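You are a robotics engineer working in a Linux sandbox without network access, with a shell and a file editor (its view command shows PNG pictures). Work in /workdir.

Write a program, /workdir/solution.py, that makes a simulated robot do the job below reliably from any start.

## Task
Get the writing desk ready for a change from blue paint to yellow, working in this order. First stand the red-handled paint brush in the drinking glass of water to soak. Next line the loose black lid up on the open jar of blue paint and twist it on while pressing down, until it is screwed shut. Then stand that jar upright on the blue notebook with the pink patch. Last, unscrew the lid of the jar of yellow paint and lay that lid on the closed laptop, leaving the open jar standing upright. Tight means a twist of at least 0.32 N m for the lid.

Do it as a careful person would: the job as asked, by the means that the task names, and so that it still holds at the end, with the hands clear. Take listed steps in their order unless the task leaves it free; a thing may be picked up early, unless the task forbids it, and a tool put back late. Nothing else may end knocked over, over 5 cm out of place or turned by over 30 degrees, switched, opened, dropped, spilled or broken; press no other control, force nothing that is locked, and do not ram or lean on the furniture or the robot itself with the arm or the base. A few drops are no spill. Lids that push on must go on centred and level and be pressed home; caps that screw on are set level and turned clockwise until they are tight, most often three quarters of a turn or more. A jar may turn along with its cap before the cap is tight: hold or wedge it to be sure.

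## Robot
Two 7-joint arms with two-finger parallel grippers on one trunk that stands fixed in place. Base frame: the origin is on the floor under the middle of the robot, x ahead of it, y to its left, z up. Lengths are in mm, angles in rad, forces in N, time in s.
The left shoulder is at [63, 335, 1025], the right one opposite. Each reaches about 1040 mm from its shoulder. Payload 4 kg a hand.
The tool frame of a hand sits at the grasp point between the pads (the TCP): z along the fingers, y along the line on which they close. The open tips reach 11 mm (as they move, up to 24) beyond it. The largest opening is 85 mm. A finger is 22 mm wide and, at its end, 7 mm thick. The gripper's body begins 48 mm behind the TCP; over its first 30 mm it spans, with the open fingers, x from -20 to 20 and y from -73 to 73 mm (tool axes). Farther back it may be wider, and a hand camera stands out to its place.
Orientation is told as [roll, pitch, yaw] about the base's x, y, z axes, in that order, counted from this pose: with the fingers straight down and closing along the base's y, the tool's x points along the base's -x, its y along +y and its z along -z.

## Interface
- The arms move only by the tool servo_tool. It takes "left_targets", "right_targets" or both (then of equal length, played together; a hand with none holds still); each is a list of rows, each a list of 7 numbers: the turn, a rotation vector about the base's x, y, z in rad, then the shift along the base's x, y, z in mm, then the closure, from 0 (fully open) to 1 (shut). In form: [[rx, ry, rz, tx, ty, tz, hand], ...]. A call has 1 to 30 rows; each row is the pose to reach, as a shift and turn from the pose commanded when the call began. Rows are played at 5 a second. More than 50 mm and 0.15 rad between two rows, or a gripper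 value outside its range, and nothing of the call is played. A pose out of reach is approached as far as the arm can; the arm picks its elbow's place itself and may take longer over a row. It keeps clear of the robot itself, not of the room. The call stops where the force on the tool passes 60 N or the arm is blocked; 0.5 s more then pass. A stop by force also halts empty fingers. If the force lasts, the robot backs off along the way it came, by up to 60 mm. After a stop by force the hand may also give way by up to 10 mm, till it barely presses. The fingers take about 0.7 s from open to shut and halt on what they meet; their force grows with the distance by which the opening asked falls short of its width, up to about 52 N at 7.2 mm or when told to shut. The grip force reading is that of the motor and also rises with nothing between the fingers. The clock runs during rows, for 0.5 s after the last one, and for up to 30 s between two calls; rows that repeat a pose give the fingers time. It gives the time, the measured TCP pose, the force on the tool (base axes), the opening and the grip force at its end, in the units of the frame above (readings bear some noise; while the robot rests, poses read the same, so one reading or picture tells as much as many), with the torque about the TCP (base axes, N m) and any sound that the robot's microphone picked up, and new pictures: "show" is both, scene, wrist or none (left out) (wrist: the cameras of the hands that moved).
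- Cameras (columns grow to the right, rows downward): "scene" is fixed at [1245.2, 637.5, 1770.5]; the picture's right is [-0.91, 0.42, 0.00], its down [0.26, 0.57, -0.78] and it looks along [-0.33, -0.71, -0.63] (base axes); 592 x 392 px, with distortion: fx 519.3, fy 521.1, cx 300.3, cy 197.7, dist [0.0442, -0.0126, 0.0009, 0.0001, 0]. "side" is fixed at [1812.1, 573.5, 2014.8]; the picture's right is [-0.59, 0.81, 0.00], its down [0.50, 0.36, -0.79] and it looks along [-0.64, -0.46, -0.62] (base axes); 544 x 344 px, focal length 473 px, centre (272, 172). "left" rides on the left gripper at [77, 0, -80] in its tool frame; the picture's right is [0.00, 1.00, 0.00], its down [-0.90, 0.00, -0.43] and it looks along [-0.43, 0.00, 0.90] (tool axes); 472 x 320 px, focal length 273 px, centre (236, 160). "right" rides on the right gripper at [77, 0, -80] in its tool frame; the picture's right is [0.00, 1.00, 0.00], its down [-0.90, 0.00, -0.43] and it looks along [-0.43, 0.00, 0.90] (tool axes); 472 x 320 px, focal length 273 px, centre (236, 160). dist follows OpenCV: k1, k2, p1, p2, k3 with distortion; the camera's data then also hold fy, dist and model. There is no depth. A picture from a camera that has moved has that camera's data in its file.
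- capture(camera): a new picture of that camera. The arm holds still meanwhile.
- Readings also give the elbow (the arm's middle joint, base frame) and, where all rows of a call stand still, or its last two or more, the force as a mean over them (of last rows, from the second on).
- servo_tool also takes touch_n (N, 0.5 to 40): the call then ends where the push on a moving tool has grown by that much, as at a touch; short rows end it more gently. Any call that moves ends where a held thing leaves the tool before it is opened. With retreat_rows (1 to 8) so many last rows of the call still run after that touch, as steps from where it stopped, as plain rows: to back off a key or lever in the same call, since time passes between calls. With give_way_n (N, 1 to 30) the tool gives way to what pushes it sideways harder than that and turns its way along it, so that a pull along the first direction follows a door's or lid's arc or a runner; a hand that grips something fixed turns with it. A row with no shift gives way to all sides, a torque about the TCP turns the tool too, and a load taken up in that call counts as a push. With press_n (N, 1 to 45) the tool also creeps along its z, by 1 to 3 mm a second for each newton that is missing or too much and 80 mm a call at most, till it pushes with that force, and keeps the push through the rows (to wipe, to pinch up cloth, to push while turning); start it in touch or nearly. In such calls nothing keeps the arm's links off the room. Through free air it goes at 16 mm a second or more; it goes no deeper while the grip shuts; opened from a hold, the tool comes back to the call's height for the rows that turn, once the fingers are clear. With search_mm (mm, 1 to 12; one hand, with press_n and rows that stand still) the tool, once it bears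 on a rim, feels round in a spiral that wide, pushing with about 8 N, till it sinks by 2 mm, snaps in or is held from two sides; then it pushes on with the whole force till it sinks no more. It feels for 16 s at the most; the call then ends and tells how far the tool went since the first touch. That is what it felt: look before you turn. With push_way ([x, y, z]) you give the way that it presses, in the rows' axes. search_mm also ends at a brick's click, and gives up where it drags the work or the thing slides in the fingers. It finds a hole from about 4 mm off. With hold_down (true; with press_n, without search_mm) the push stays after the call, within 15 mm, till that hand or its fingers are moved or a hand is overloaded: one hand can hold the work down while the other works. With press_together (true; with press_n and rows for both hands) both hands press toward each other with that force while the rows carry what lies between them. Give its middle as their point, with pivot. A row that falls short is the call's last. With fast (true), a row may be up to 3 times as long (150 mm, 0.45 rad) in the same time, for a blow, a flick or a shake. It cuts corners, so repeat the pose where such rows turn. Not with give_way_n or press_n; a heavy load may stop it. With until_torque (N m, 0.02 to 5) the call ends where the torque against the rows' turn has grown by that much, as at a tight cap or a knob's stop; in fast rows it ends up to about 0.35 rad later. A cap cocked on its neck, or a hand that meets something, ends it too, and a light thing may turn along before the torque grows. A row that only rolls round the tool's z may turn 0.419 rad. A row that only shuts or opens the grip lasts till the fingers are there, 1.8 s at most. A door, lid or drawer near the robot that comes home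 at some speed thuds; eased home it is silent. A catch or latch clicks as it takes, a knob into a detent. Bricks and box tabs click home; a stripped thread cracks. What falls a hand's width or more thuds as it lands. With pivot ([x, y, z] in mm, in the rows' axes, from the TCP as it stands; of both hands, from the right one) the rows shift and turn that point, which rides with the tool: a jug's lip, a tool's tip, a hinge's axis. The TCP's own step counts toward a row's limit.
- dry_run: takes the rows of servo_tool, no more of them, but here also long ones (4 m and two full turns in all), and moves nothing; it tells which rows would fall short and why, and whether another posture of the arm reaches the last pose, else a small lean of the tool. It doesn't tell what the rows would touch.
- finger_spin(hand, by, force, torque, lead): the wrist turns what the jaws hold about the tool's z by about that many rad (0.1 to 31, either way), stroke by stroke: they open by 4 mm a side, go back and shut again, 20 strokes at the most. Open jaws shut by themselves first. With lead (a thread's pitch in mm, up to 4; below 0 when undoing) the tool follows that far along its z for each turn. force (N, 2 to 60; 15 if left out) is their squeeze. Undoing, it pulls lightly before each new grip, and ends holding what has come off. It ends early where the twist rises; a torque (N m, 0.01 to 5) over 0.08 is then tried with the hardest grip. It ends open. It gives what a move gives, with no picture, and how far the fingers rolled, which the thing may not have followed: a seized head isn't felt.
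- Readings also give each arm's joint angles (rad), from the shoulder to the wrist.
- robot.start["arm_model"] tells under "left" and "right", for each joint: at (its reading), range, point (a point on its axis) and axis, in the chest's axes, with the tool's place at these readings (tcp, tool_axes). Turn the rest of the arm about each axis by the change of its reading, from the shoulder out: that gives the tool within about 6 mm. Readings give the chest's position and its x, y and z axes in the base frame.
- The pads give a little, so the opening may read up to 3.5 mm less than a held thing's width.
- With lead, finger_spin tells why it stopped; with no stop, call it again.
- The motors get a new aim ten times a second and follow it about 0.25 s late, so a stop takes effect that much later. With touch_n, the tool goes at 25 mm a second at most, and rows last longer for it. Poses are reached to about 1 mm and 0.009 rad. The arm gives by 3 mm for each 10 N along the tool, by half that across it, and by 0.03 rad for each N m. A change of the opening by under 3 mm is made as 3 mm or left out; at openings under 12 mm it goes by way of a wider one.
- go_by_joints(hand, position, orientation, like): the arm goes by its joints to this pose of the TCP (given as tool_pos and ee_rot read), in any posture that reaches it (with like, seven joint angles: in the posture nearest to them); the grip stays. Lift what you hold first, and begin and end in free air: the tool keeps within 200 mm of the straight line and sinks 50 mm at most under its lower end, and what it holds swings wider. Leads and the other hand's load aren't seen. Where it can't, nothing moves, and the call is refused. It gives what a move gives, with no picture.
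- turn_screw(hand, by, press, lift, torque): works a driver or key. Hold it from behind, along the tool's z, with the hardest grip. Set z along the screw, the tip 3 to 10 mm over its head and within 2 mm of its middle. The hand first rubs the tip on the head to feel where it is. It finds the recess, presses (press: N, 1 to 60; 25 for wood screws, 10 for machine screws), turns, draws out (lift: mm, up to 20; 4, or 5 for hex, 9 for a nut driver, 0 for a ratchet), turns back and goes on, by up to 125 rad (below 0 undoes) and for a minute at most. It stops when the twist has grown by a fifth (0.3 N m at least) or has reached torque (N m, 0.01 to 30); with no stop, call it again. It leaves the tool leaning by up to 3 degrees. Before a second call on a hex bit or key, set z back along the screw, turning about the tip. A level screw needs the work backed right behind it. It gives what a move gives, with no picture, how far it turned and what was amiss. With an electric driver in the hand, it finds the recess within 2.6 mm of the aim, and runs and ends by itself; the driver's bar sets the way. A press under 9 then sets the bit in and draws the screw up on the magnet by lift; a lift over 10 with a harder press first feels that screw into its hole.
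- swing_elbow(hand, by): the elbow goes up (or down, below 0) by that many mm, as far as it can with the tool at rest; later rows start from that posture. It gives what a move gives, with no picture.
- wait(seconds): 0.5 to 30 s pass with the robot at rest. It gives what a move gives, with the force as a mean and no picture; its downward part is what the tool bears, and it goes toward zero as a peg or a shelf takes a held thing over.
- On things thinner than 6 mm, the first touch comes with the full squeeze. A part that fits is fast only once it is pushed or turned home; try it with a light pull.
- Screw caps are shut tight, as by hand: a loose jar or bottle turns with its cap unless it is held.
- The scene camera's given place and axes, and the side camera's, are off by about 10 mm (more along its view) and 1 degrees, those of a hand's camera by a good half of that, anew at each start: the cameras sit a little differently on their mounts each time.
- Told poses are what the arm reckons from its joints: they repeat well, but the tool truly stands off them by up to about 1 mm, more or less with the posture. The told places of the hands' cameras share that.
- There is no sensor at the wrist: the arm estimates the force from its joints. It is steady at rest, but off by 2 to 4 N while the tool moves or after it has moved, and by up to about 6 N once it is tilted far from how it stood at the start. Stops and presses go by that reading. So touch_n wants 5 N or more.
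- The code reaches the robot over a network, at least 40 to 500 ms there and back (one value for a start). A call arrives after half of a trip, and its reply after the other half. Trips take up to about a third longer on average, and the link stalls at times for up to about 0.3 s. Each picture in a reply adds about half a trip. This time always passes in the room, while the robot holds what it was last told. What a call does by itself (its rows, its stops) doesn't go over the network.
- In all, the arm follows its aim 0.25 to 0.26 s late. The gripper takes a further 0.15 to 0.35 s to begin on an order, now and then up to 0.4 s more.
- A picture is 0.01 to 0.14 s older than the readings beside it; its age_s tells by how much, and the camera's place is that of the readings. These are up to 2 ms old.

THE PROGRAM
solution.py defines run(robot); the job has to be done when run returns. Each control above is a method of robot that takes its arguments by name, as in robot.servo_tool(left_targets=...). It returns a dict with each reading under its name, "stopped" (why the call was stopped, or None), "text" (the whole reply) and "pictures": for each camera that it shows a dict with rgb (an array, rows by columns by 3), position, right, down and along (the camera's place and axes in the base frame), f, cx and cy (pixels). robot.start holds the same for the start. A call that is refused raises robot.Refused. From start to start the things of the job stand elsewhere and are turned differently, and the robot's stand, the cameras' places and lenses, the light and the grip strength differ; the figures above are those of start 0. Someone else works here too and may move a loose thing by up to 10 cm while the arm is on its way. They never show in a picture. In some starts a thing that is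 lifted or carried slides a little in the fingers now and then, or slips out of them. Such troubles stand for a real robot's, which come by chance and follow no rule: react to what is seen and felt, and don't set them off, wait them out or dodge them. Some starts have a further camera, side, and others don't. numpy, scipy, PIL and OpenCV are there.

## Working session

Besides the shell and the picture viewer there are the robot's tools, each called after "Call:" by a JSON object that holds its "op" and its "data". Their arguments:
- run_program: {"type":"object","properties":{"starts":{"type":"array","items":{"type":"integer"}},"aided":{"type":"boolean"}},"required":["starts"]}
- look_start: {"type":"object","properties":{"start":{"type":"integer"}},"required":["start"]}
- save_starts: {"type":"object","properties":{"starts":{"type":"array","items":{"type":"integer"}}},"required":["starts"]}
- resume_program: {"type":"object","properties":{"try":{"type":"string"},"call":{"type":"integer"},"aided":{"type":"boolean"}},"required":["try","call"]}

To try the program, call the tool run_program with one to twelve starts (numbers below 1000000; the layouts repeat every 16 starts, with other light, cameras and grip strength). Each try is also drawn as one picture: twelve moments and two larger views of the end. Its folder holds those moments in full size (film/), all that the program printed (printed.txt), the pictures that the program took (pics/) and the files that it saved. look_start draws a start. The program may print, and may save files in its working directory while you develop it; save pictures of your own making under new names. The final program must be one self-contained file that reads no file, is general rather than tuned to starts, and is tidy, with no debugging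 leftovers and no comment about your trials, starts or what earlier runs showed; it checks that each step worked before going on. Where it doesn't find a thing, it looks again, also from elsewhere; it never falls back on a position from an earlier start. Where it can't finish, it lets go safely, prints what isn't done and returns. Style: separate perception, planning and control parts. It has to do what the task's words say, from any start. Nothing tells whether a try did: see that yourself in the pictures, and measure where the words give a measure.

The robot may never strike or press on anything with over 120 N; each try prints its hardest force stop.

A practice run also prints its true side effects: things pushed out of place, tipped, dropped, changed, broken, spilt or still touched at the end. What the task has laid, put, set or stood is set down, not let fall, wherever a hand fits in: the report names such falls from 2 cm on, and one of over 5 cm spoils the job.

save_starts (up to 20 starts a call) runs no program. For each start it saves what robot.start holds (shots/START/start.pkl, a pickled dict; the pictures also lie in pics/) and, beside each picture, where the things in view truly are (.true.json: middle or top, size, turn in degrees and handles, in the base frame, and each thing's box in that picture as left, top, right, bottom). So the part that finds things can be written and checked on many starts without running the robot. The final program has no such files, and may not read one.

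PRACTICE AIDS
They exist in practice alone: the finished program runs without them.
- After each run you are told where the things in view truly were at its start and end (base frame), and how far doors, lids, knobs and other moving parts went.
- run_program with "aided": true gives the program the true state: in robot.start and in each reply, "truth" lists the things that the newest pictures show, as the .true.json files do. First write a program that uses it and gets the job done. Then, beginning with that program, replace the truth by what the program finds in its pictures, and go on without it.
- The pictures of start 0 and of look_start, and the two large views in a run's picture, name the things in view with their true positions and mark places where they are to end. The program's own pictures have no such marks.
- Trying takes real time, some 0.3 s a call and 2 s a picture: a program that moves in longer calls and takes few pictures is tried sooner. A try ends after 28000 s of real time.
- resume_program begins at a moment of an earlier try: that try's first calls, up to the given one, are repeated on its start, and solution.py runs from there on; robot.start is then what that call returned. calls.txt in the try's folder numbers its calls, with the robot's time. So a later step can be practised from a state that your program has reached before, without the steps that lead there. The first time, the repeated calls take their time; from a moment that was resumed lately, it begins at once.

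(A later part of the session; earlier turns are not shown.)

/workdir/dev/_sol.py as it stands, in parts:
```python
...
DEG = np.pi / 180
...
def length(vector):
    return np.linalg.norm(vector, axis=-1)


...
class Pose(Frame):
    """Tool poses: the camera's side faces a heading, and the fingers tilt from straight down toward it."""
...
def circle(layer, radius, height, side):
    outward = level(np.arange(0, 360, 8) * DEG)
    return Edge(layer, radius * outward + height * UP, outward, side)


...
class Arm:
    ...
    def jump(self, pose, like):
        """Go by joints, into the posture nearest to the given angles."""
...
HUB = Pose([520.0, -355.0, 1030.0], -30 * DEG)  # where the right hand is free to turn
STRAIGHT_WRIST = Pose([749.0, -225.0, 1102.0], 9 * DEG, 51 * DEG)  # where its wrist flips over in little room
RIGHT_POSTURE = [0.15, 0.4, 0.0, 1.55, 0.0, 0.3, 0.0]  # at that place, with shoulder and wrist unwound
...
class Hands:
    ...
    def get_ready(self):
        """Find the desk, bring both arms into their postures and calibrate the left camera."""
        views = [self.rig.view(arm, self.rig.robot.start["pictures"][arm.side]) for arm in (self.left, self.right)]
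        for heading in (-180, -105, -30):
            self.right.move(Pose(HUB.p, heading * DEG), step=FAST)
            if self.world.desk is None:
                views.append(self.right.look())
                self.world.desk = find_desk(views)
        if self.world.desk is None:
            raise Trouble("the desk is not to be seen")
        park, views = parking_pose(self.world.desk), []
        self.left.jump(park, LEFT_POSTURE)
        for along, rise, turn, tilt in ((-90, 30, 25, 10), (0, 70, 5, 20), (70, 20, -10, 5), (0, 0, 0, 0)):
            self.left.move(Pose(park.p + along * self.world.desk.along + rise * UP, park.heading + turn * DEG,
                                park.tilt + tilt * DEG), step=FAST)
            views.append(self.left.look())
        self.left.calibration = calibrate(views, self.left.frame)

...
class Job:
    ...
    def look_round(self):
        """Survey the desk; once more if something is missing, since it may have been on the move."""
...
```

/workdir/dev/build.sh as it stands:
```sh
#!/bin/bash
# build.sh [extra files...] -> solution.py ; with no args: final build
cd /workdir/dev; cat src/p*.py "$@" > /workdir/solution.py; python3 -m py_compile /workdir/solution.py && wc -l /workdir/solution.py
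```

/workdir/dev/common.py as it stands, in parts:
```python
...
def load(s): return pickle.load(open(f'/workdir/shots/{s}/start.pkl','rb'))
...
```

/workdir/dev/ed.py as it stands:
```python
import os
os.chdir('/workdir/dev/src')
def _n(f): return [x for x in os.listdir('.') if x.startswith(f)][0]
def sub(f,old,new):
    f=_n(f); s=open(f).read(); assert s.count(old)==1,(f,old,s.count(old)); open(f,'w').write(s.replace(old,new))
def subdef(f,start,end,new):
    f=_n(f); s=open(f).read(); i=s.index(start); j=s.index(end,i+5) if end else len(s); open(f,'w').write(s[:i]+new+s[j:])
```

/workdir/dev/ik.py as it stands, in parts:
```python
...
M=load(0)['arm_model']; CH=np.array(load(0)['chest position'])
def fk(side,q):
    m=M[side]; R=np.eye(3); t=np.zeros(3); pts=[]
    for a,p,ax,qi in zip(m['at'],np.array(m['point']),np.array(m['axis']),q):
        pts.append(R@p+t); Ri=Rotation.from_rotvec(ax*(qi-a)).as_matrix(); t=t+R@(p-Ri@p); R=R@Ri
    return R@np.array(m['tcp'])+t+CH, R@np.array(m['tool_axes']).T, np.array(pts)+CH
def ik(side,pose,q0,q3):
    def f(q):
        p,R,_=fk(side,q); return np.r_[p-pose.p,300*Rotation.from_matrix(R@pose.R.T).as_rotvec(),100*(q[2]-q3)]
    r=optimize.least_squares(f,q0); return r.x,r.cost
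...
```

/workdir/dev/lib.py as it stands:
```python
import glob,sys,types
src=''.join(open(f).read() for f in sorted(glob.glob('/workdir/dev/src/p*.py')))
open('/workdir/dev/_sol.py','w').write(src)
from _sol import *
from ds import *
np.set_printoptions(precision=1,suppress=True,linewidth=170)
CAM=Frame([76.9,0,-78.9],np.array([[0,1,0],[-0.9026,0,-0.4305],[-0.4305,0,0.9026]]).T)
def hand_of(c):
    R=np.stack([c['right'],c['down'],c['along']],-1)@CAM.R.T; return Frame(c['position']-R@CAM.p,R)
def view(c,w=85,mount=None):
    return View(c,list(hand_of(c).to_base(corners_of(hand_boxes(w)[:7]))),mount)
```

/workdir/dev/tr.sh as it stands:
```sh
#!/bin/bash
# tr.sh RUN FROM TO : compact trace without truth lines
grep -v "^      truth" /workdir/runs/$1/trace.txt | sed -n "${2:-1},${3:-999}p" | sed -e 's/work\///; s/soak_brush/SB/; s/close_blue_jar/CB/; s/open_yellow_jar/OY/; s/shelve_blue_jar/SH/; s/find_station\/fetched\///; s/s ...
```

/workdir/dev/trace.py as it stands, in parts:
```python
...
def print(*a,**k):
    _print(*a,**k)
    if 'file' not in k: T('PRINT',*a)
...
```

```bash
cd /workdir; cat runs/058_start7045/calls.txt; ls runs/058_start7045/* ; ls shots | wc -l; cat dev/fk.py; cat dev/ik.py | head -50
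```

```text
1 2.0 s servo_tool
runs/058_start7045/calls.txt
runs/058_start7045/film.png
runs/058_start7045/printed.txt
runs/058_start7045/solution.py

runs/058_start7045/film:
00_0s.png
01_0s.png
02_0s.png
03_0s.png
04_0s.png
05_0s.png
06_2s.png
07_2s.png
08_2s.png
09_2s.png
10_2s.png
11_2s.png

runs/058_start7045/pics:
000_left.json
000_left.png
000_right.json
000_right.png
000_scene.json
000_scene.png
000_side.json
000_side.png
16
from lib import *
M=pickle.load(open(sorted(glob.glob('/workdir/shots/*/start.pkl'))[0],'rb'))['arm_model']
def fk(q,side='right'):
    m=M[side]; R=np.eye(3); t=np.zeros(3); pts=[]
    for a,p,x,v in zip(m['at'],np.array(m['point']),np.array(m['axis']),q):
        pts.append(R@p+t+[0,0,1024.8]); Q=Rotation.from_rotvec(unit(x)*(v-a)).as_matrix(); t=R@(p-Q@p)+t; R=R@Q
    return Frame(R@m['tcp']+t+[0,0,1024.8],R@np.array(m['tool_axes']).T),pts[3],pts[5]
if __name__=='__main__':
    for q in ([0,.35,0,1.45,0,1.35,-.5],[.15,.4,0,1.55,0,.2,0],[.15,.4,0,1.55,0,.3,0],[.1,.4,0,1.5,0,.3,0],[-0.48,0.46,-0.66,1.42,-2.86,-1.35,2.43]):
        f,e,w=fk(q); print(q,f.p,'h%.0f t%.0f'%((heading_of(f.R[:,1])+np.pi/2)/DEG,np.arctan2(f.R[2,0],-f.R[2,2])/DEG),'elbow',e,'wrist',w)
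from lib import *
M=load(0)['arm_model']; CH=np.array(load(0)['chest position'])
def fk(side,q):
    m=M[side]; R=np.eye(3); t=np.zeros(3); pts=[]
    for a,p,ax,qi in zip(m['at'],np.array(m['point']),np.array(m['axis']),q):
        pts.append(R@p+t); Ri=Rotation.from_rotvec(ax*(qi-a)).as_matrix(); t=t+R@(p-Ri@p); R=R@Ri
    return R@np.array(m['tcp'])+t+CH, R@np.array(m['tool_axes']).T, np.array(pts)+CH
def ik(side,pose,q0,q3):
    def f(q):
        p,R,_=fk(side,q); return np.r_[p-pose.p,300*Rotation.from_matrix(R@pose.R.T).as_rotvec(),100*(q[2]-q3)]
    r=optimize.least_squares(f,q0); return r.x,r.cost
if __name__=='__main__':
    print(np.array(M['left']['range']).T); print(fk('left',M['left']['at'])[:2])
    np.set_printoptions(precision=2)
    for s in(0,5,9,10):
      from lay import world_of
      W=world_of(s)
      for a,b in((510,90),(330,70)):
        P=holding_grip(W.desk.point(a,b),-45*DEG); print(s,P.p)
        for q3 in(-1.2,-.8,-.4,0,.4,.8):
            q,c=ik('left',P,[0.3,1.4,q3,1.1,0.4,-.8,3.0],q3); print('  ',q,round(c,2),fk('left',q)[2][3].round())
```

View /workdir/runs/058_start7045/film.png

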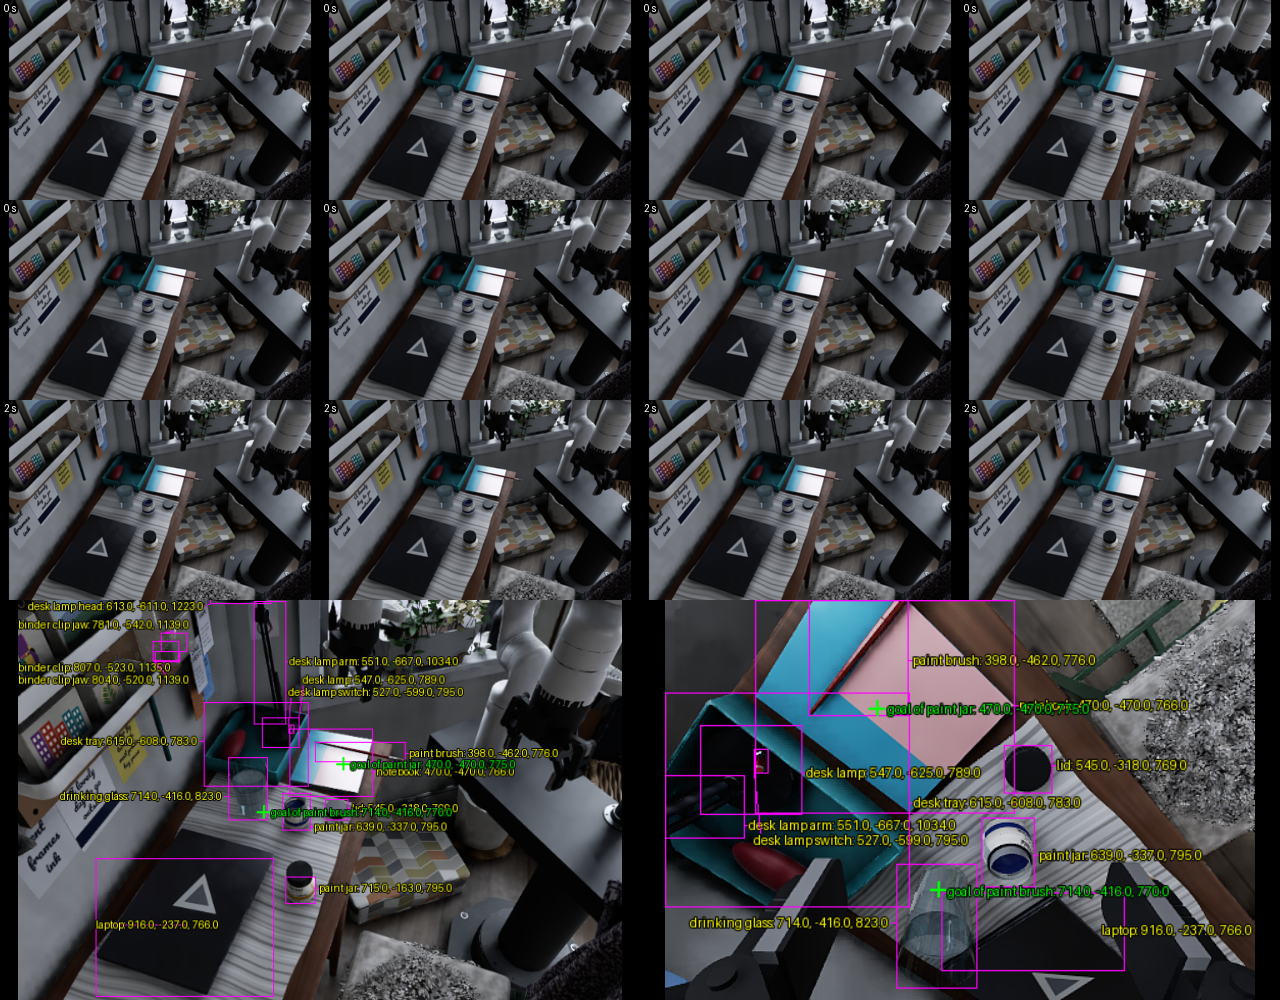

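View /workdir/runs/058_start7001/film.png

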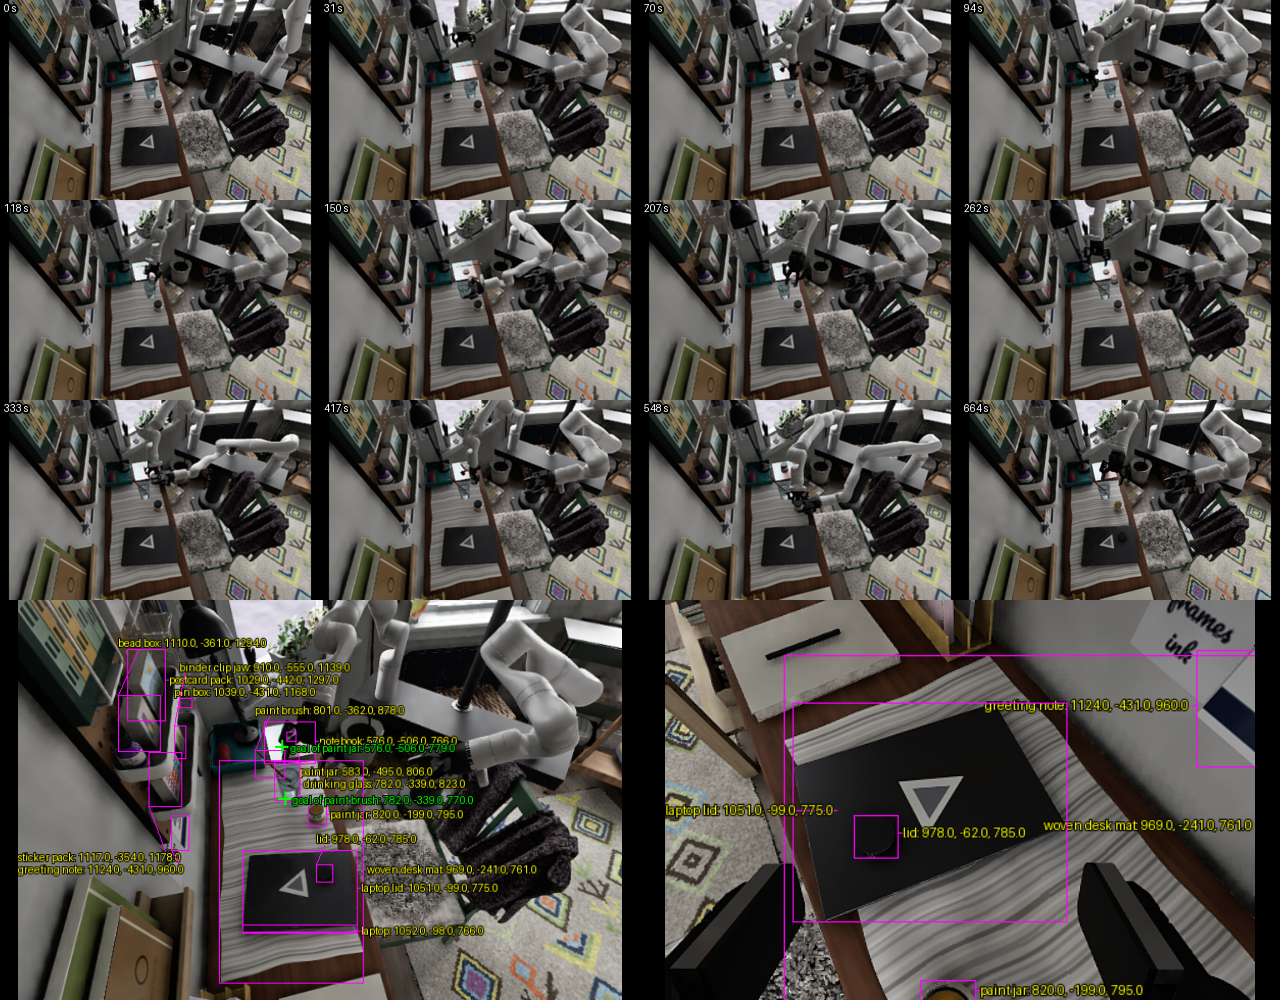

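Call:
{"op": "save_starts", "data": {"starts": [7045,7061,7077,7093,7109,7125,7141,7157,7173,7189,7205,7221,7237,7253,7269,7285,7301,7317,7333,7349]}}

```text
shots/7045: start.pkl, pics/000_scene.true.json, pics/000_right.true.json, pics/000_left.true.json, pics/000_side.true.json
shots/7061: start.pkl, pics/000_scene.true.json, pics/000_right.true.json, pics/000_left.true.json, pics/000_side.true.json
shots/7077: start.pkl, pics/000_scene.true.json, pics/000_right.true.json, pics/000_left.true.json, pics/000_side.true.json
shots/7093: start.pkl, pics/000_scene.true.json, pics/000_right.true.json, pics/000_left.true.json, pics/000_side.true.json
shots/7109: start.pkl, pics/000_scene.true.json, pics/000_right.true.json, pics/000_left.true.json, pics/000_side.true.json
shots/7125: start.pkl, pics/000_scene.true.json, pics/000_right.true.json, pics/000_left.true.json, pics/000_side.true.json
shots/7141: start.pkl, pics/000_scene.true.json, pics/000_right.true.json, pics/000_left.true.json, pics/000_side.true.json
shots/7157: start.pkl, pics/000_scene.true.json, pics/000_right.true.json, pics/000_left.true.json, pics/000_side.true.json
shots/7173: start.pkl, pics/000_scene.true.json, pics/000_right.true.json, pics/000_left.true.json, pics/000_side.true.json
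shots/7189: start.pkl, pics/000_scene.true.json, pics/000_right.true.json, pics/000_left.true.json, pics/000_side.true.json
shots/7205: start.pkl, pics/000_scene.true.json, pics/000_right.true.json, pics/000_left.true.json, pics/000_side.true.json
shots/7221: start.pkl, pics/000_scene.true.json, pics/000_right.true.json, pics/000_left.true.json, pics/000_side.true.json
shots/7237: start.pkl, pics/000_scene.true.json, pics/000_right.true.json, pics/000_left.true.json, pics/000_side.true.json
shots/7253: start.pkl, pics/000_scene.true.json, pics/000_right.true.json, pics/000_left.true.json, pics/000_side.true.json
shots/7269: start.pkl, pics/000_scene.true.json, pics/000_right.true.json, pics/000_left.true.json, pics/000_side.true.json
shots/7285: start.pkl, pics/000_scene.true.json, pics/000_right.true.json, pics/000_left.true.json, pics/000_side.true.json
shots/7301: start.pkl, pics/000_scene.true.json, pics/000_right.true.json, pics/000_left.true.json, pics/000_side.true.json
shots/7317: start.pkl, pics/000_scene.true.json, pics/000_right.true.json, pics/000_left.true.json, pics/000_side.true.json
shots/7333: start.pkl, pics/000_scene.true.json, pics/000_right.true.json, pics/000_left.true.json, pics/000_side.true.json
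shots/7349: start.pkl, pics/000_scene.true.json, pics/000_right.true.json, pics/000_left.true.json, pics/000_side.true.json
```

```bash
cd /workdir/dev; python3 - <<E
import pickle,glob,numpy as np
np.set_printoptions(precision=2,suppress=True,linewidth=200)
for f in sorted(glob.glob('/workdir/shots/*/start.pkl'),key=lambda f:int(f.split('/')[-2])):
    d=pickle.load(open(f,'rb')); n=int(f.split('/')[-2])
    print(n,n%16,np.array(d['right_tool_pos']).round(),np.array(d['right_ee_rot']),np.array(d['right_joint angles']),np.array(d['right_elbow']).round(),'L',np.array(d['left_tool_pos']).round())
E
grep -l . ../runs/*/calls.txt | sed 's/.*runs\///;s/\/calls.txt//' | awk -F_start '$2%16==5{print}' | tr '\n' ' '
```

```text
0 0 [ 414. -476. 1098.] [0. 0. 0.] [ 0.3   0.2   0.87  1.53 -0.15  1.48 -2.57] [ 148. -311. 1436.] L [ 543.  -14. 1064.]
1 1 [ 431. -456. 1063.] [ 0. -0.  0.] [ 0.51  0.3   1.12  1.6  -0.28  1.41 -2.5 ] [ 178. -275. 1425.] L [ 375.  -34. 1010.]
2 2 [ 408. -477. 1095.] [-0.  0.  0.] [ 0.45  0.22  1.07  1.55 -0.19  1.48 -2.5 ] [ 152. -296. 1434.] L [ 376.  -10. 1028.]
3 3 [ 460. -570. 1035.] [ 0.  0. -0.] [-0.2   0.41  0.53  1.42 -0.21  1.37 -2.41] [ 227. -370. 1409.] L [ 377.   -8. 1035.]
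4 4 [ 476. -510. 1038.] [ 0.  0. -0.] [ 0.05  0.4   0.69  1.46 -0.26  1.37 -2.49] [ 228. -328. 1411.] L [ 453.  -76. 1066.]
5 5 [ 482. -518. 1051.] [0. 0. 0.] [ 0.08  0.43  0.78  1.4  -0.3   1.43 -2.44] [ 239. -324. 1406.] L [ 374.  -30. 1099.]
6 6 [ 365. -524. 1091.] [0. 0. 0.] [-0.17  0.12  0.46  1.6  -0.05  1.44 -2.51] [ 110. -345. 1442.] L [ 375.  -36. 1059.]
7 7 [ 439. -550. 1065.] [0. 0. 0.] [-0.11  0.33  0.6   1.44 -0.19  1.43 -2.43] [ 199. -352. 1421.] L [ 541.  -56. 1072.]
8 8 [ 517. -540. 1032.] [-0. -0. -0.] [-0.02  0.53  0.71  1.3  -0.34  1.44 -2.44] [ 275. -342. 1386.] L [ 375.  -21. 1042.]
9 9 [ 396. -486. 1110.] [0. 0. 0.] [ 0.1   0.14  0.64  1.52 -0.09  1.5  -2.6 ] [ 124. -330. 1441.] L [ 455.  -63. 1113.]
10 10 [ 386. -494. 1114.] [0. 0. 0.] [-0.01  0.12  0.53  1.52 -0.06  1.51 -2.6 ] [ 115. -337. 1442.] L [ 373.  -46. 1097.]
11 11 [ 440. -593. 1056.] [-0.  0. -0.] [-0.27  0.39  0.52  1.38 -0.19  1.42 -2.37] [ 215. -379. 1413.] L [ 376.  -26. 1049.]
12 12 [ 472. -586. 1035.] [ 0. -0.  0.] [-0.2   0.46  0.58  1.35 -0.25  1.4  -2.37] [ 245. -375. 1400.] L [ 376.  -10. 1097.]
13 13 [ 486. -574. 1025.] [0. 0. 0.] [-0.15  0.49  0.6   1.35 -0.27  1.38 -2.39] [ 257. -367. 1395.] L [ 376.  -23. 1040.]
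14 14 [ 492. -569. 1018.] [0. 0. 0.] [-0.14  0.5   0.61  1.36 -0.29  1.37 -2.4 ] [ 262. -365. 1392.] L [ 374.  -49. 1016.]
15 15 [ 469. -549. 1015.] [0. 0. 0.] [-0.09  0.43  0.61  1.48 -0.25  1.31 -2.42] [ 237. -353. 1406.] L [ 376.  -26. 1103.]
7045 5 [ 331. -476. 1073.] [0. 0. 0.] [-0.48 -0.    0.02  1.77  0.    1.37 -2.64] [  57. -334. 1446.] L [ 376.   -9. 1097.]
7061 5 [ 362. -559. 1109.] [0. 0. 0.] [-0.02  0.18  0.78  1.5  -0.12  1.51 -2.34] [ 139. -339. 1438.] L [ 451.  -87. 1042.]
7077 5 [ 361. -557. 1044.] [0. 0. 0.] [-0.34  0.18  0.37  1.68 -0.07  1.3  -2.42] [ 130. -361. 1439.] L [ 543.  -14. 1064.]
7093 5 [ 422. -558. 1021.] [ 0.  0. -0.] [-0.49  0.31  0.11  1.57 -0.04  1.26 -2.54] [ 171. -395. 1425.] L [ 452.  -82. 1107.]
7109 5 [ 379. -528. 1024.] [0. 0. 0.] [-0.13  0.2   0.52  1.74 -0.1   1.24 -2.47] [ 143. -347. 1437.] L [ 376.   -8. 1027.]
7125 5 [ 386. -506. 1108.] [0. 0. 0.] [-0.07  0.14  0.5   1.52 -0.07  1.5  -2.57] [ 119. -340. 1441.] L [ 374.  -42. 1029.]
7141 5 [ 427. -531. 1114.] [-0.  0.  0.] [ 0.15  0.32  0.94  1.38 -0.26  1.58 -2.38] [ 195. -317. 1423.] L [ 375.  -29. 1103.]
7157 5 [ 470. -552. 1055.] [ 0. -0.  0.] [-0.01  0.44  0.77  1.37 -0.3   1.45 -2.37] [ 242. -339. 1404.] L [ 376.  -14. 1084.]
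7173 5 [ 401. -482. 1108.] [0. 0. 0.] [ 0.12  0.15  0.65  1.52 -0.09  1.5  -2.61] [ 127. -329. 1440.] L [ 374.  -41. 1083.]
7189 5 [ 409. -475. 1082.] [0. 0. 0.] [ 0.31  0.2   0.87  1.59 -0.15  1.43 -2.57] [ 145. -311. 1437.] L [ 543.   -3. 1076.]
7205 5 [ 354. -481. 1062.] [ 0. -0.  0.] [-0.07  0.05  0.44  1.76 -0.02  1.33 -2.63] [  84. -338. 1445.] L [ 533. -108. 1026.]
7221 5 [ 448. -471. 1084.] [0. 0. 0.] [ 0.36  0.33  1.    1.48 -0.27  1.49 -2.5 ] [ 193. -289. 1422.] L [ 452.  -78. 1071.]
7237 5 [ 456. -598. 1034.] [0. 0. 0.] [-0.27  0.44  0.52  1.38 -0.22  1.38 -2.35] [ 234. -384. 1404.] L [ 540.  -62. 1073.]
7253 5 [ 469. -589. 1050.] [0. 0. 0.] [-0.23  0.45  0.56  1.32 -0.23  1.44 -2.38] [ 240. -378. 1402.] L [ 543.  -22. 1073.]
7269 5 [ 481. -552. 1059.] [-0. -0.  0.] [-0.03  0.45  0.74  1.33 -0.3   1.47 -2.39] [ 248. -343. 1401.] L [ 452.  -84. 1030.]
7285 5 [ 472. -599. 1008.] [-0.  0. -0.] [-0.25  0.49  0.53  1.39 -0.25  1.33 -2.35] [ 254. -386. 1394.] L [ 376.  -20. 1097.]
7301 5 [ 474. -508. 1022.] [ 0.  0. -0.] [ 0.08  0.41  0.73  1.51 -0.28  1.33 -2.46] [ 233. -323. 1409.] L [ 377.  -13. 1106.]
7317 5 [ 386. -436. 1065.] [0. 0. 0.] [ 0.91  0.33  1.62  1.74 -0.34  1.43 -2.37] [ 158. -224. 1420.] L [ 544.   -1. 1074.]
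7333 5 [ 400. -483. 1103.] [0. 0. 0.] [ 0.12  0.15  0.65  1.54 -0.09  1.48 -2.61] [ 127. -329. 1440.] L [ 376.  -21. 1017.]
7349 5 [ 331. -480. 1014.] [0. 0. 0.] [-0.17  0.04  0.35  1.93 -0.02  1.18 -2.61] [  78. -339. 1445.] L [ 455.  -66. 1114.]
004_start5 012_start5 021_start1029 022_start1029 023_start1029 024_start1029 025_start1029 026_start1029 027_start1029 028_start1029 029_start1029 030_start2021 031_start3061 041_start4053 052_start5141 058_start7045 
```

```bash
cd /workdir/dev; export OMP_NUM_THREADS=1; for r in $(ls -d ../runs/03[123]_* ../runs/048_* | head -17); do n=$(basename $r); [ -f $r/trace.txt ] && (echo -n "$n: "; Q=1 ./tr.sh $n 1 5 2>/dev/null | grep -v look | grep -v '>' | head -3 | sed 's/.*\] h/h/; s/ w85.* Tz [^ ]* oTz [^ ]*//' | tr '\n' '|' | cut -c1-260; echo); done
cat > t42.py <<E
from ik import *
import pickle,glob
np.set_printoptions(precision=2,suppress=True,linewidth=200)
print(np.array(M['right']['range']).T)
for q3 in (0,.2,.4,.6,.8):
    q,c=ik('right',Pose(HUB.p,-180*DEG),[0.3,.5,q3,1.4,-.1,1.35,-2.8],q3); print(q,round(c,3),fk('right',q)[2][3].round())
    w=1e9;ys=[];dev=0;sink=0
    for f in glob.glob('/workdir/shots/*/start.pkl'):
        d=pickle.load(open(f,'rb')); q0=np.array(d['right_joint angles']); P=[fk('right',q0+s*(q-q0)) for s in np.linspace(0,1,21)]
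        E_=np.array([p[2][3] for p in P]); T=np.array([p[0] for p in P]); ys.append(E_[0,1]-E_[:,1].min() if E_[:,1].min()<-335 else 0)
        dev=max(dev,length(T-(T[0]+np.linspace(0,1,21)[:,None]*(T[-1]-T[0]))).max()); sink=max(sink,min(T[0,2],T[-1,2])-T[:,2].min())
    print('   elbow excursion toward the plant',np.round(max(ys)),'tool off line',round(dev),'sink',round(sink))
E
python3 t42.py
```

```text
031_start3008: h-180.0 t0.1 q [0.2 0.4 0.4 1.4 -0.2 1.3 -2.9] |h-104.7 t-0.1 q [0.1 0.4 0.2 1.4 -0.1 1.3 -1.7] |h-30.3 t-0.1 q [-0.1 0.4 -0.1 1.4 0.0 1.3 -0.5] |

031_start3026: h-179.8 t0.1 q [0.2 0.4 0.3 1.4 -0.1 1.3 -3.0] |h-105.0 t0.1 q [-0.0 0.4 0.1 1.4 -0.0 1.3 -1.7] |h-30.0 t-0.3 q [-0.2 0.4 -0.2 1.4 0.1 1.3 -0.5] |

031_start3044: h-180.1 t-0.1 q [0.4 0.4 0.6 1.5 -0.2 1.3 -2.9] |h-104.6 t0.2 q [0.2 0.4 0.4 1.4 -0.1 1.3 -1.6] |h-30.3 t0.0 q [0.0 0.4 0.1 1.4 -0.0 1.3 -0.4] |

031_start3061: h-180.0 t0.0 q [0.3 0.4 0.5 1.5 -0.2 1.3 -2.9] |h-105.0 t-0.1 q [0.1 0.4 0.3 1.4 -0.1 1.3 -1.7] |h-29.9 t-0.1 q [-0.0 0.4 0.0 1.4 -0.0 1.3 -0.5] |

032_start3073: h-180.2 t0.0 q [0.4 0.4 0.7 1.5 -0.3 1.4 -2.8] |h-105.0 t0.0 q [0.2 0.4 0.4 1.4 -0.2 1.3 -1.6] |h-30.0 t-0.1 q [0.1 0.4 0.2 1.4 -0.1 1.3 -0.4] |

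032_start3110: h-180.1 t-0.0 q [0.3 0.4 0.5 1.4 -0.2 1.3 -2.9] |h-104.9 t0.1 q [0.1 0.4 0.2 1.4 -0.1 1.3 -1.7] |h-30.0 t-0.2 q [-0.1 0.4 -0.0 1.4 0.0 1.3 -0.5] |

032_start3161: h-180.1 t-0.1 q [0.4 0.4 0.7 1.5 -0.3 1.4 -2.8] |h-104.8 t0.1 q [0.2 0.4 0.4 1.4 -0.2 1.3 -1.6] |h-30.0 t-0.2 q [0.0 0.4 0.2 1.4 -0.1 1.3 -0.4] |

032_start3178: h-179.9 t0.1 q [0.4 0.4 0.7 1.5 -0.3 1.4 -2.8] |h-105.1 t-0.1 q [0.2 0.4 0.4 1.4 -0.1 1.3 -1.6] |h-29.9 t0.0 q [0.0 0.4 0.1 1.4 -0.0 1.3 -0.4] |

032_start3195: h-180.0 t0.0 q [0.2 0.4 0.4 1.4 -0.1 1.3 -3.0] |h-105.0 t0.1 q [0.0 0.4 0.1 1.4 -0.1 1.3 -1.7] |h-30.1 t-0.1 q [-0.1 0.4 -0.1 1.4 0.1 1.3 -0.5] |

032_start3229: h-180.0 t0.1 q [0.6 0.5 1.0 1.5 -0.4 1.4 -2.7] |h-104.9 t0.0 q [0.4 0.4 0.7 1.4 -0.3 1.4 -1.5] |h-29.9 t0.0 q [0.2 0.4 0.4 1.4 -0.1 1.3 -0.3] |

033_start3091: h-180.0 t0.1 q [0.2 0.4 0.3 1.4 -0.1 1.3 -3.0] |h-104.9 t0.1 q [-0.0 0.4 0.1 1.4 -0.0 1.3 -1.8] |h-30.0 t-0.3 q [-0.2 0.4 -0.2 1.4 0.1 1.3 -0.5] |

033_start3127: h-179.8 t-0.0 q [0.6 0.5 1.0 1.5 -0.4 1.4 -2.7] |h-105.3 t-0.0 q [0.4 0.4 0.7 1.4 -0.3 1.4 -1.5] |h-29.8 t0.2 q [0.2 0.4 0.4 1.4 -0.1 1.3 -0.3] |

033_start3144: h-180.0 t0.0 q [-0.0 0.4 0.1 1.4 -0.0 1.3 -3.1] |h-104.9 t0.0 q [-0.2 0.4 -0.2 1.4 0.1 1.3 -1.8] |h-29.8 t0.1 q [-0.3 0.4 -0.4 1.4 0.2 1.3 -0.6] |

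033_start3212: h-180.0 t0.0 q [0.6 0.5 1.0 1.5 -0.4 1.4 -2.7] |h-105.0 t0.0 q [0.4 0.4 0.7 1.4 -0.3 1.4 -1.5] |h-29.9 t0.0 q [0.2 0.4 0.4 1.4 -0.1 1.3 -0.3] |

033_start3246: h-180.0 t0.1 q [0.3 0.4 0.6 1.4 -0.2 1.3 -2.9] |h-104.8 t0.1 q [0.1 0.4 0.3 1.4 -0.1 1.3 -1.7] |h-30.3 t0.0 q [-0.0 0.4 0.0 1.4 -0.0 1.3 -0.5] |

033_start3263: h-180.1 t0.0 q [0.3 0.4 0.5 1.4 -0.2 1.3 -2.9] |h-104.7 t-0.1 q [0.1 0.4 0.2 1.4 -0.1 1.3 -1.7] |h-30.2 t0.2 q [-0.1 0.4 -0.1 1.4 0.0 1.3 -0.5] |

048_start4231: h-180.0 t0.1 q [0.2 0.4 0.3 1.4 -0.1 1.3 -3.0] |h-105.1 t0.1 q [-0.0 0.4 0.0 1.4 -0.0 1.3 -1.8] |h-29.9 t-0.3 q [-0.2 0.4 -0.2 1.4 0.1 1.3 -0.5] |

[[-3.05 -2.2  -3.05  0.03 -3.05 -2.04 -3.05]
 [ 3.05  2.2   3.05  2.53  3.05  2.04  3.05]]
[-0.06  0.38  0.    1.44 -0.    1.33 -3.08] 0.0 [ 215. -344. 1416.]
   elbow excursion toward the plant 120.0 tool off line 26 sink 9
[ 0.08  0.38  0.2   1.44 -0.08  1.33 -3.02] 0.0 [ 217. -323. 1415.]
   elbow excursion toward the plant 17.0 tool off line 23 sink 4
[ 0.21  0.39  0.4   1.45 -0.15  1.34 -2.94] 0.0 [ 219. -302. 1413.]
   elbow excursion toward the plant 14.0 tool off line 23 sink 1
[ 0.34  0.41  0.6   1.45 -0.23  1.35 -2.87] 0.0 [ 223. -279. 1409.]
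   elbow excursion toward the plant 13.0 tool off line 22 sink 0
[ 0.46  0.44  0.8   1.46 -0.32  1.37 -2.79] 0.0 [ 229. -254. 1403.]
   elbow excursion toward the plant 12.0 tool off line 21 sink 4
```

```bash
cd /workdir/dev; python3 - <<E
from ed import *
sub('p5','''STRAIGHT_WRIST = Pose(''','''HUB_POSTURE = [0.35, 0.4, 0.6, 1.45, -0.2, 1.35, -2.85]  # on coming there first, with the elbow clear of the plant
STRAIGHT_WRIST = Pose(''')
sub('p5','''        for heading in (-180, -105, -30):
''','''        self.right.jump(Pose(HUB.p, -180 * DEG), HUB_POSTURE)
        for heading in (-180, -105, -30):
''')
E
./build.sh; cp ../solution.py final_v6.py; awk 'length>120' ../solution.py | wc -l
cat > ../solution.py <<E
def run(robot):
    print({k: robot.start[k] for k in ("right_tool_pos", "right_joint angles", "right_elbow", "right_ft_force")})
E
```

```text
1843 /workdir/solution.py
0
```

Call:
{"op": "resume_program", "data": {"try": "058_start7045", "call": 1}}

```text
start 7045: the program ran to its end; ended at 2 s after 0 calls; force stops 0; side effects: plant chain tuft10b is still touched; picture: runs/060_start7045/film.png
truly, at the start (base frame, mm): paint brush middle [398.0, -462.0, 776.0], turned -135.0 degrees; water glass top [714.0, -416.0, 770.0], turned 89.0 degrees; paint jar middle [639.0, -337.0, 795.0], turned -148.0 degrees; notebook middle [470.0, -470.0, 766.0], turned 138.0 degrees; paint jar middle [715.0, -163.0, 795.0], turned 135.0 degrees; laptop middle [916.0, -237.0, 766.0], turned -136.0 degrees; desk lamp arm middle [551.0, -667.0, 1034.0], turned to -0.3 degrees (shut -10.0, open 80.0); desk lamp head middle [613.0, -611.0, 1223.0], turned to 0.0 degrees (shut -50.0, open 10.0); potted snake plant middle [304.0, -776.0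, 895.0], turned 135.0 degrees; desk lamp switch middle [527.0, -599.0, 795.0], turned to -0.0 degrees (shut 0.0, open 50.0); charm drawing middle [497.0, -808.0, 1009.0], turned 171.0 degrees; charm drawing middle [496.0, -808.0, 1145.0], turned 171.0 degrees; stone middle [234.0, -742.0, 807.0], turned 171.0 degrees; desk lamp middle [547.0, -625.0, 789.0], turned 135.0 degrees; lid middle [545.0, -318.0, 769.0], turned 134.0 degrees; charm drawing middle [495.0, -807.0, 1284.0], turned 171.0 degrees
truly, at the end (base frame, mm): paint brush middle [398.0, -462.0, 776.0], turned -135.0 degrees; water glass top [714.0, -416.0, 770.0], turned 89.0 degrees; paint jar middle [639.0, -337.0, 795.0], turned -148.0 degrees; notebook middle [470.0, -470.0, 766.0], turned 138.0 degrees; paint jar middle [715.0, -163.0, 795.0], turned 135.0 degrees; laptop middle [916.0, -237.0, 766.0], turned -136.0 degrees; desk lamp arm middle [551.0, -667.0, 1034.0], turned to -0.3 degrees (shut -10.0, open 80.0); lid middle [545.0, -318.0, 769.0], turned 134.0 degrees; desk lamp head middle [613.0, -611.0, 1223.0], turned to 0.0 degrees (shut -50.0, open 10.0); desk lamp switch middle [527.0, -599.0, 795.0], turned to -0.0 degrees (shut 0.0, open 50.0); drinking glass middle [714.0, -416.0, 823.0], turned 89.0 degrees; binder clip jaw middle [781.0, -542.0, 1139.0], turned to -0.0 degrees (shut 0.0, open 30.0); binder clip middle [807.0, -523.0, 1135.0], turned 135.0 degrees; binder clip jaw middle [804.0, -520.0, 1139.0], turned to -0.0 degrees (shut 0.0, open 30.0); desk lamp middle [547.0, -625.0, 789.0], turned 135.0 degrees; desk tray middle [615.0, -608.0, 783.0], turned 135.0 degrees
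truly, parts that move: desk lamp arm turns from -10 (shut) to 80 (open) degrees: -0.3 at the start, -0.3 to -0.3 on the way, -0.3 at the end; desk lamp head turns from -50 (shut) to 10 (open) degrees: 0 at the start, 0 to 0 on the way, 0 at the end; desk lamp switch turns from 0 (shut) to 50 (open) degrees: -0 at the start, -0 to -0 on the way, -0 at the end; binder clip jaw turns from 0 (shut) to 30 (open) degrees: -0 at the start, -0 to -0 on the way, -0 at the end; binder clip jaw turns from 0 (shut) to 30 (open) degrees: -0 at the start, -0 to -0 on the way, -0 at the end
{'right_tool_pos': [476.8, -384.5, 1049.4], 'right_joint angles': [-0.213, 0.26, -0.108, 1.545, 0.031, 1.316, -3.042], 'right_elbow': [163.9, -358.0, 1432.0], 'right_ft_force': [-0.9, -0.7, -1.1]}
```

```bash
cd /workdir/dev; cat > x6.py <<E


def run(robot):
    job = Job(robot)
    rig, call = job.hands.rig, job.hands.rig.call
    def logged(control, **arguments):
        reply = call(control, **arguments)
        if control != "capture" and (arguments.get("hand") == "right" or "right_targets" in arguments):
            print(control[:5], reply["stopped"], np.round(reply["right_tool_pos"]), np.round(reply["right_joint angles"], 2), np.round(reply["right_elbow"]))
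        return reply
    rig.call = logged
    job.hands.get_ready()
    job.look_round()
E
./build.sh x6.py
```

```text
1856 /workdir/solution.py
```

Call:
{"op": "resume_program", "data": {"try": "058_start7045", "call": 0}}

```text
refused: call: 1 to 1 in that try
```

```bash
cd /workdir; cp dev/final_v6.py solution.py
```

```text
(no output)
```

```bash
cd /workdir/dev; python3 - <<E
import json,glob,pickle,collections
seen=collections.defaultdict(list)
for f in glob.glob('/workdir/shots/*/pics/*.true.json'):
    n=int(f.split('/')[3]); d=json.load(open(f)); d=d if isinstance(d,list) else d.get('things',d)
    for t in d:
        if any(w in t['name'] for w in('plant','chain','hang','spider','fig','pot')): seen[(t['name'],n%16==5)].append((n,f.split('/')[-1][4:9],t))
for k,v in seen.items(): print(k,len(v),v[0])
for f in sorted(glob.glob('/workdir/shots/7*/start.pkl')):
    d=pickle.load(open(f,'rb')); print(f.split('/')[3],{k:[round(x) for x in p['position']] for k,p in d['pictures'].items() if k in('scene','side')},end='; ')
E
```

```text
('potted snake plant', False) 56 (3, 'side.', {'name': 'potted snake plant', 'centre': [340.0, -812.0, 895.0], 'size': [62.0, 61.0, 220.0], 'yaw': 135.0, 'tilt': 0, 'foot_top_z': [785.0, 1005.0], 'box': [235, 43, 248, 88]})
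('potted snake plant', True) 56 (7285, 'side.', {'name': 'potted snake plant', 'centre': [304.0, -776.0, 895.0], 'size': [62.0, 61.0, 220.0], 'yaw': 135.0, 'tilt': 0, 'foot_top_z': [785.0, 1005.0]})
('window planter', False) 8 (9, 'side.', {'name': 'window planter', 'centre': [141.0, -726.0, 915.0], 'size': [402.0, 208.0, 260.0], 'yaw': 171.0, 'tilt': 0, 'foot_top_z': [785.0, 1045.0], 'box': [368, 57, 462, 112]})
```

```bash
cd /workdir/dev; python3 - <<E
from common import *
import glob,cv2,pickle
import numpy as np
out=[]
for f in sorted(glob.glob('/workdir/shots/*/start.pkl')):
    d=pickle.load(open(f,'rb')); n=int(f.split('/')[3])
    if n%16!=5: continue
    for k in ('scene','side'):
        if k in d['pictures']:
            p=d['pictures'][k]; v=np.array([170,-370,1490.])-p['position']; z=v@p['along']; u,w=p['cx']+p['f']*(v@p['right'])/z,p['cy']+p['f']*(v@p['down'])/z
            h,wd=p['rgb'].shape[:2]
            if 0<u<wd and -30<w<h: out.append((n,k,round(u),round(w)))
print(out)
E
```

```text
[(7045, 'side', 386, -16), (7109, 'side', 389, -13), (7189, 'side', 427, 0), (7301, 'scene', 406, -19), (7349, 'side', 386, -25)]
```

```bash
cd /workdir; for r in runs/02[2-9]_start1029; do echo "$r: $(ls $r/pics 2>/dev/null | grep png | tr '\n' ' ' | cut -c1-150) | $(head -c 400 $r/printed.txt | tr '\n' ' ')"; done; cat dev/x4.py dev/x3.py | head -60; cd dev; python3 - <<E
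import cv2,numpy as np
ims=[]
for n,k,u in ((7189,'side',427),(7109,'side',389),(7045,'side',386),(7349,'side',386)):
    im=cv2.imread(f'/workdir/shots/{n}/pics/000_{k}.png')[:110,u-80:u+80]; ims.append(cv2.resize(im,None,fx=3.5,fy=3.5,interpolation=cv2.INTER_CUBIC))
cv2.imwrite('/workdir/view/plant.png',np.vstack([np.hstack(ims[:2]),np.hstack(ims[2:])]))
E
```

```text
runs/022_start1029:  | [0.337, 0.33, 0.602, 1.529, -0.188, 1.342, -2.855] [194.0, -290.0, 1422.0] [168.1, 212.1, 1414.0] 
runs/023_start1029: 224_right.png 226_left.png 228_left.png 230_left.png 231_scene.png  | [261.0, -325.9, 1394.0] [264.0, 133.2, 1335.2] [ 409.1  307.  1258.9] [ 442.   382.  1194.1] [ 478.9  364.  1034. ] 
runs/024_start1029: 225_right.png 229_left.png 231_left.png  | [ 186.2 -357.7 1425.1] [-0.176  0.314 -0.106  1.503  0.03   1.332 -0.457] [ 307.   376.1 1362. ] [ 179.1  402.9 1422.1] 
runs/025_start1029:  | 
runs/026_start1029:  | 
runs/027_start1029:  | 
runs/028_start1029: 121_left.png 123_left.png  | clock: 202.3 left_tool_pos: [589.6, 78.1, 1030.2] left_ee_rot: [0.007, -0.956, -1.171] left_ft_force: [-1.7, -0.9, 2.3] left_ft_torque: [0.08, 0.07, 0.57] left_grip_width: 78.7 left_gripper_force: 0.1 left_joint angles: [0.873, 0.951, 1.55, 1.819, 1.316, -1.857, 1.997] left_elbow: [291.0, 71.9, 1264.1] right_tool_pos: [523.9, -350.1, 1042.4] right_ee_rot: [-0.021, 0.583, 2.182] right_ft_force: [-0
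runs/029_start1029:  | [183.0, -378.0, 1423.9] [292.0, 71.9, 1264.1] 

def run(robot):
    robot.wait(seconds=3)
    print(robot.start.get('right_elbow'),robot.start.get('left_elbow'))

def run(robot):
    rig=Rig(robot); L,R=rig.left,rig.right
    R.closure=1.0
    z0=R.pose.p[2]
    R.follow([R.pose.shifted(-12*UP)],3.0)
    for k in range(12):
        r=rig.call('servo_tool',right_targets=[[0,0,0,0,0,-1.0,1.0]]*2)
        print(k,round(z0-13-k,1),R.pose.p.round(1),round(R.pose.tilt/DEG,1),R.read('ft_force'),R.read('ft_torque'),r['stopped'])
        if r['stopped']: break
```

View /workdir/view/plant.png

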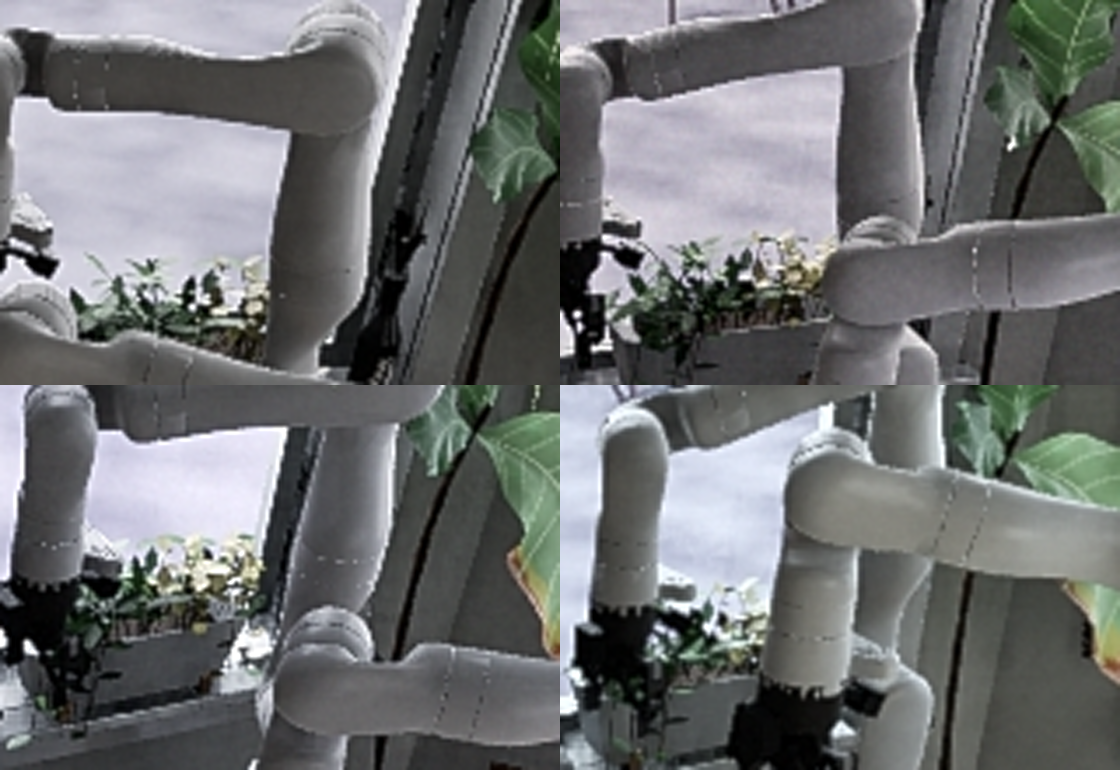

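```bash
cd /workdir/dev; python3 - <<E
import cv2,numpy as np,json
fs=['024_start1029/pics/229_left','024_start1029/pics/231_left','023_start1029/pics/226_left','023_start1029/pics/228_left']
ims=[]
for f in fs:
    im=cv2.resize(cv2.imread(f'/workdir/runs/{f}.png'),None,fx=1.5,fy=1.5,interpolation=cv2.INTER_CUBIC); d=json.load(open(f'/workdir/runs/{f}.json')); print(f,{k:d[k] for k in('position','along')})
    def pr(p):
        v=np.array(p,float)-d['position']; z=v@d['along']; return int(1.5*(236+273*(v@d['right'])/z)),int(1.5*(160+273*(v@d['down'])/z))
    for p,c in (((164,-358,1432),(0,0,255)),((164,-358,1532),(0,255,255)),((223,-279,1409),(0,255,0))): cv2.circle(im,pr(p),3,c,-1)
    ims.append(im)
cv2.imwrite('/workdir/view/plant.png',np.vstack([np.hstack(ims[:2]),np.hstack(ims[2:])]))
E
```

```text
024_start1029/pics/229_left {'position': [439.2, 221.0, 1065.7], 'along': [-0.2214, -0.8311, 0.5102]}
024_start1029/pics/231_left {'position': [305.8, 184.4, 1108.9], 'along': [-0.0673, -0.8096, 0.5832]}
023_start1029/pics/226_left {'position': [602.1, 150.1, 1006.2], 'along': [-0.1468, -0.8501, 0.5058]}
023_start1029/pics/228_left {'position': [595.5, 98.2, 1039.7], 'along': [-0.1275, -0.4729, 0.8719]}
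```

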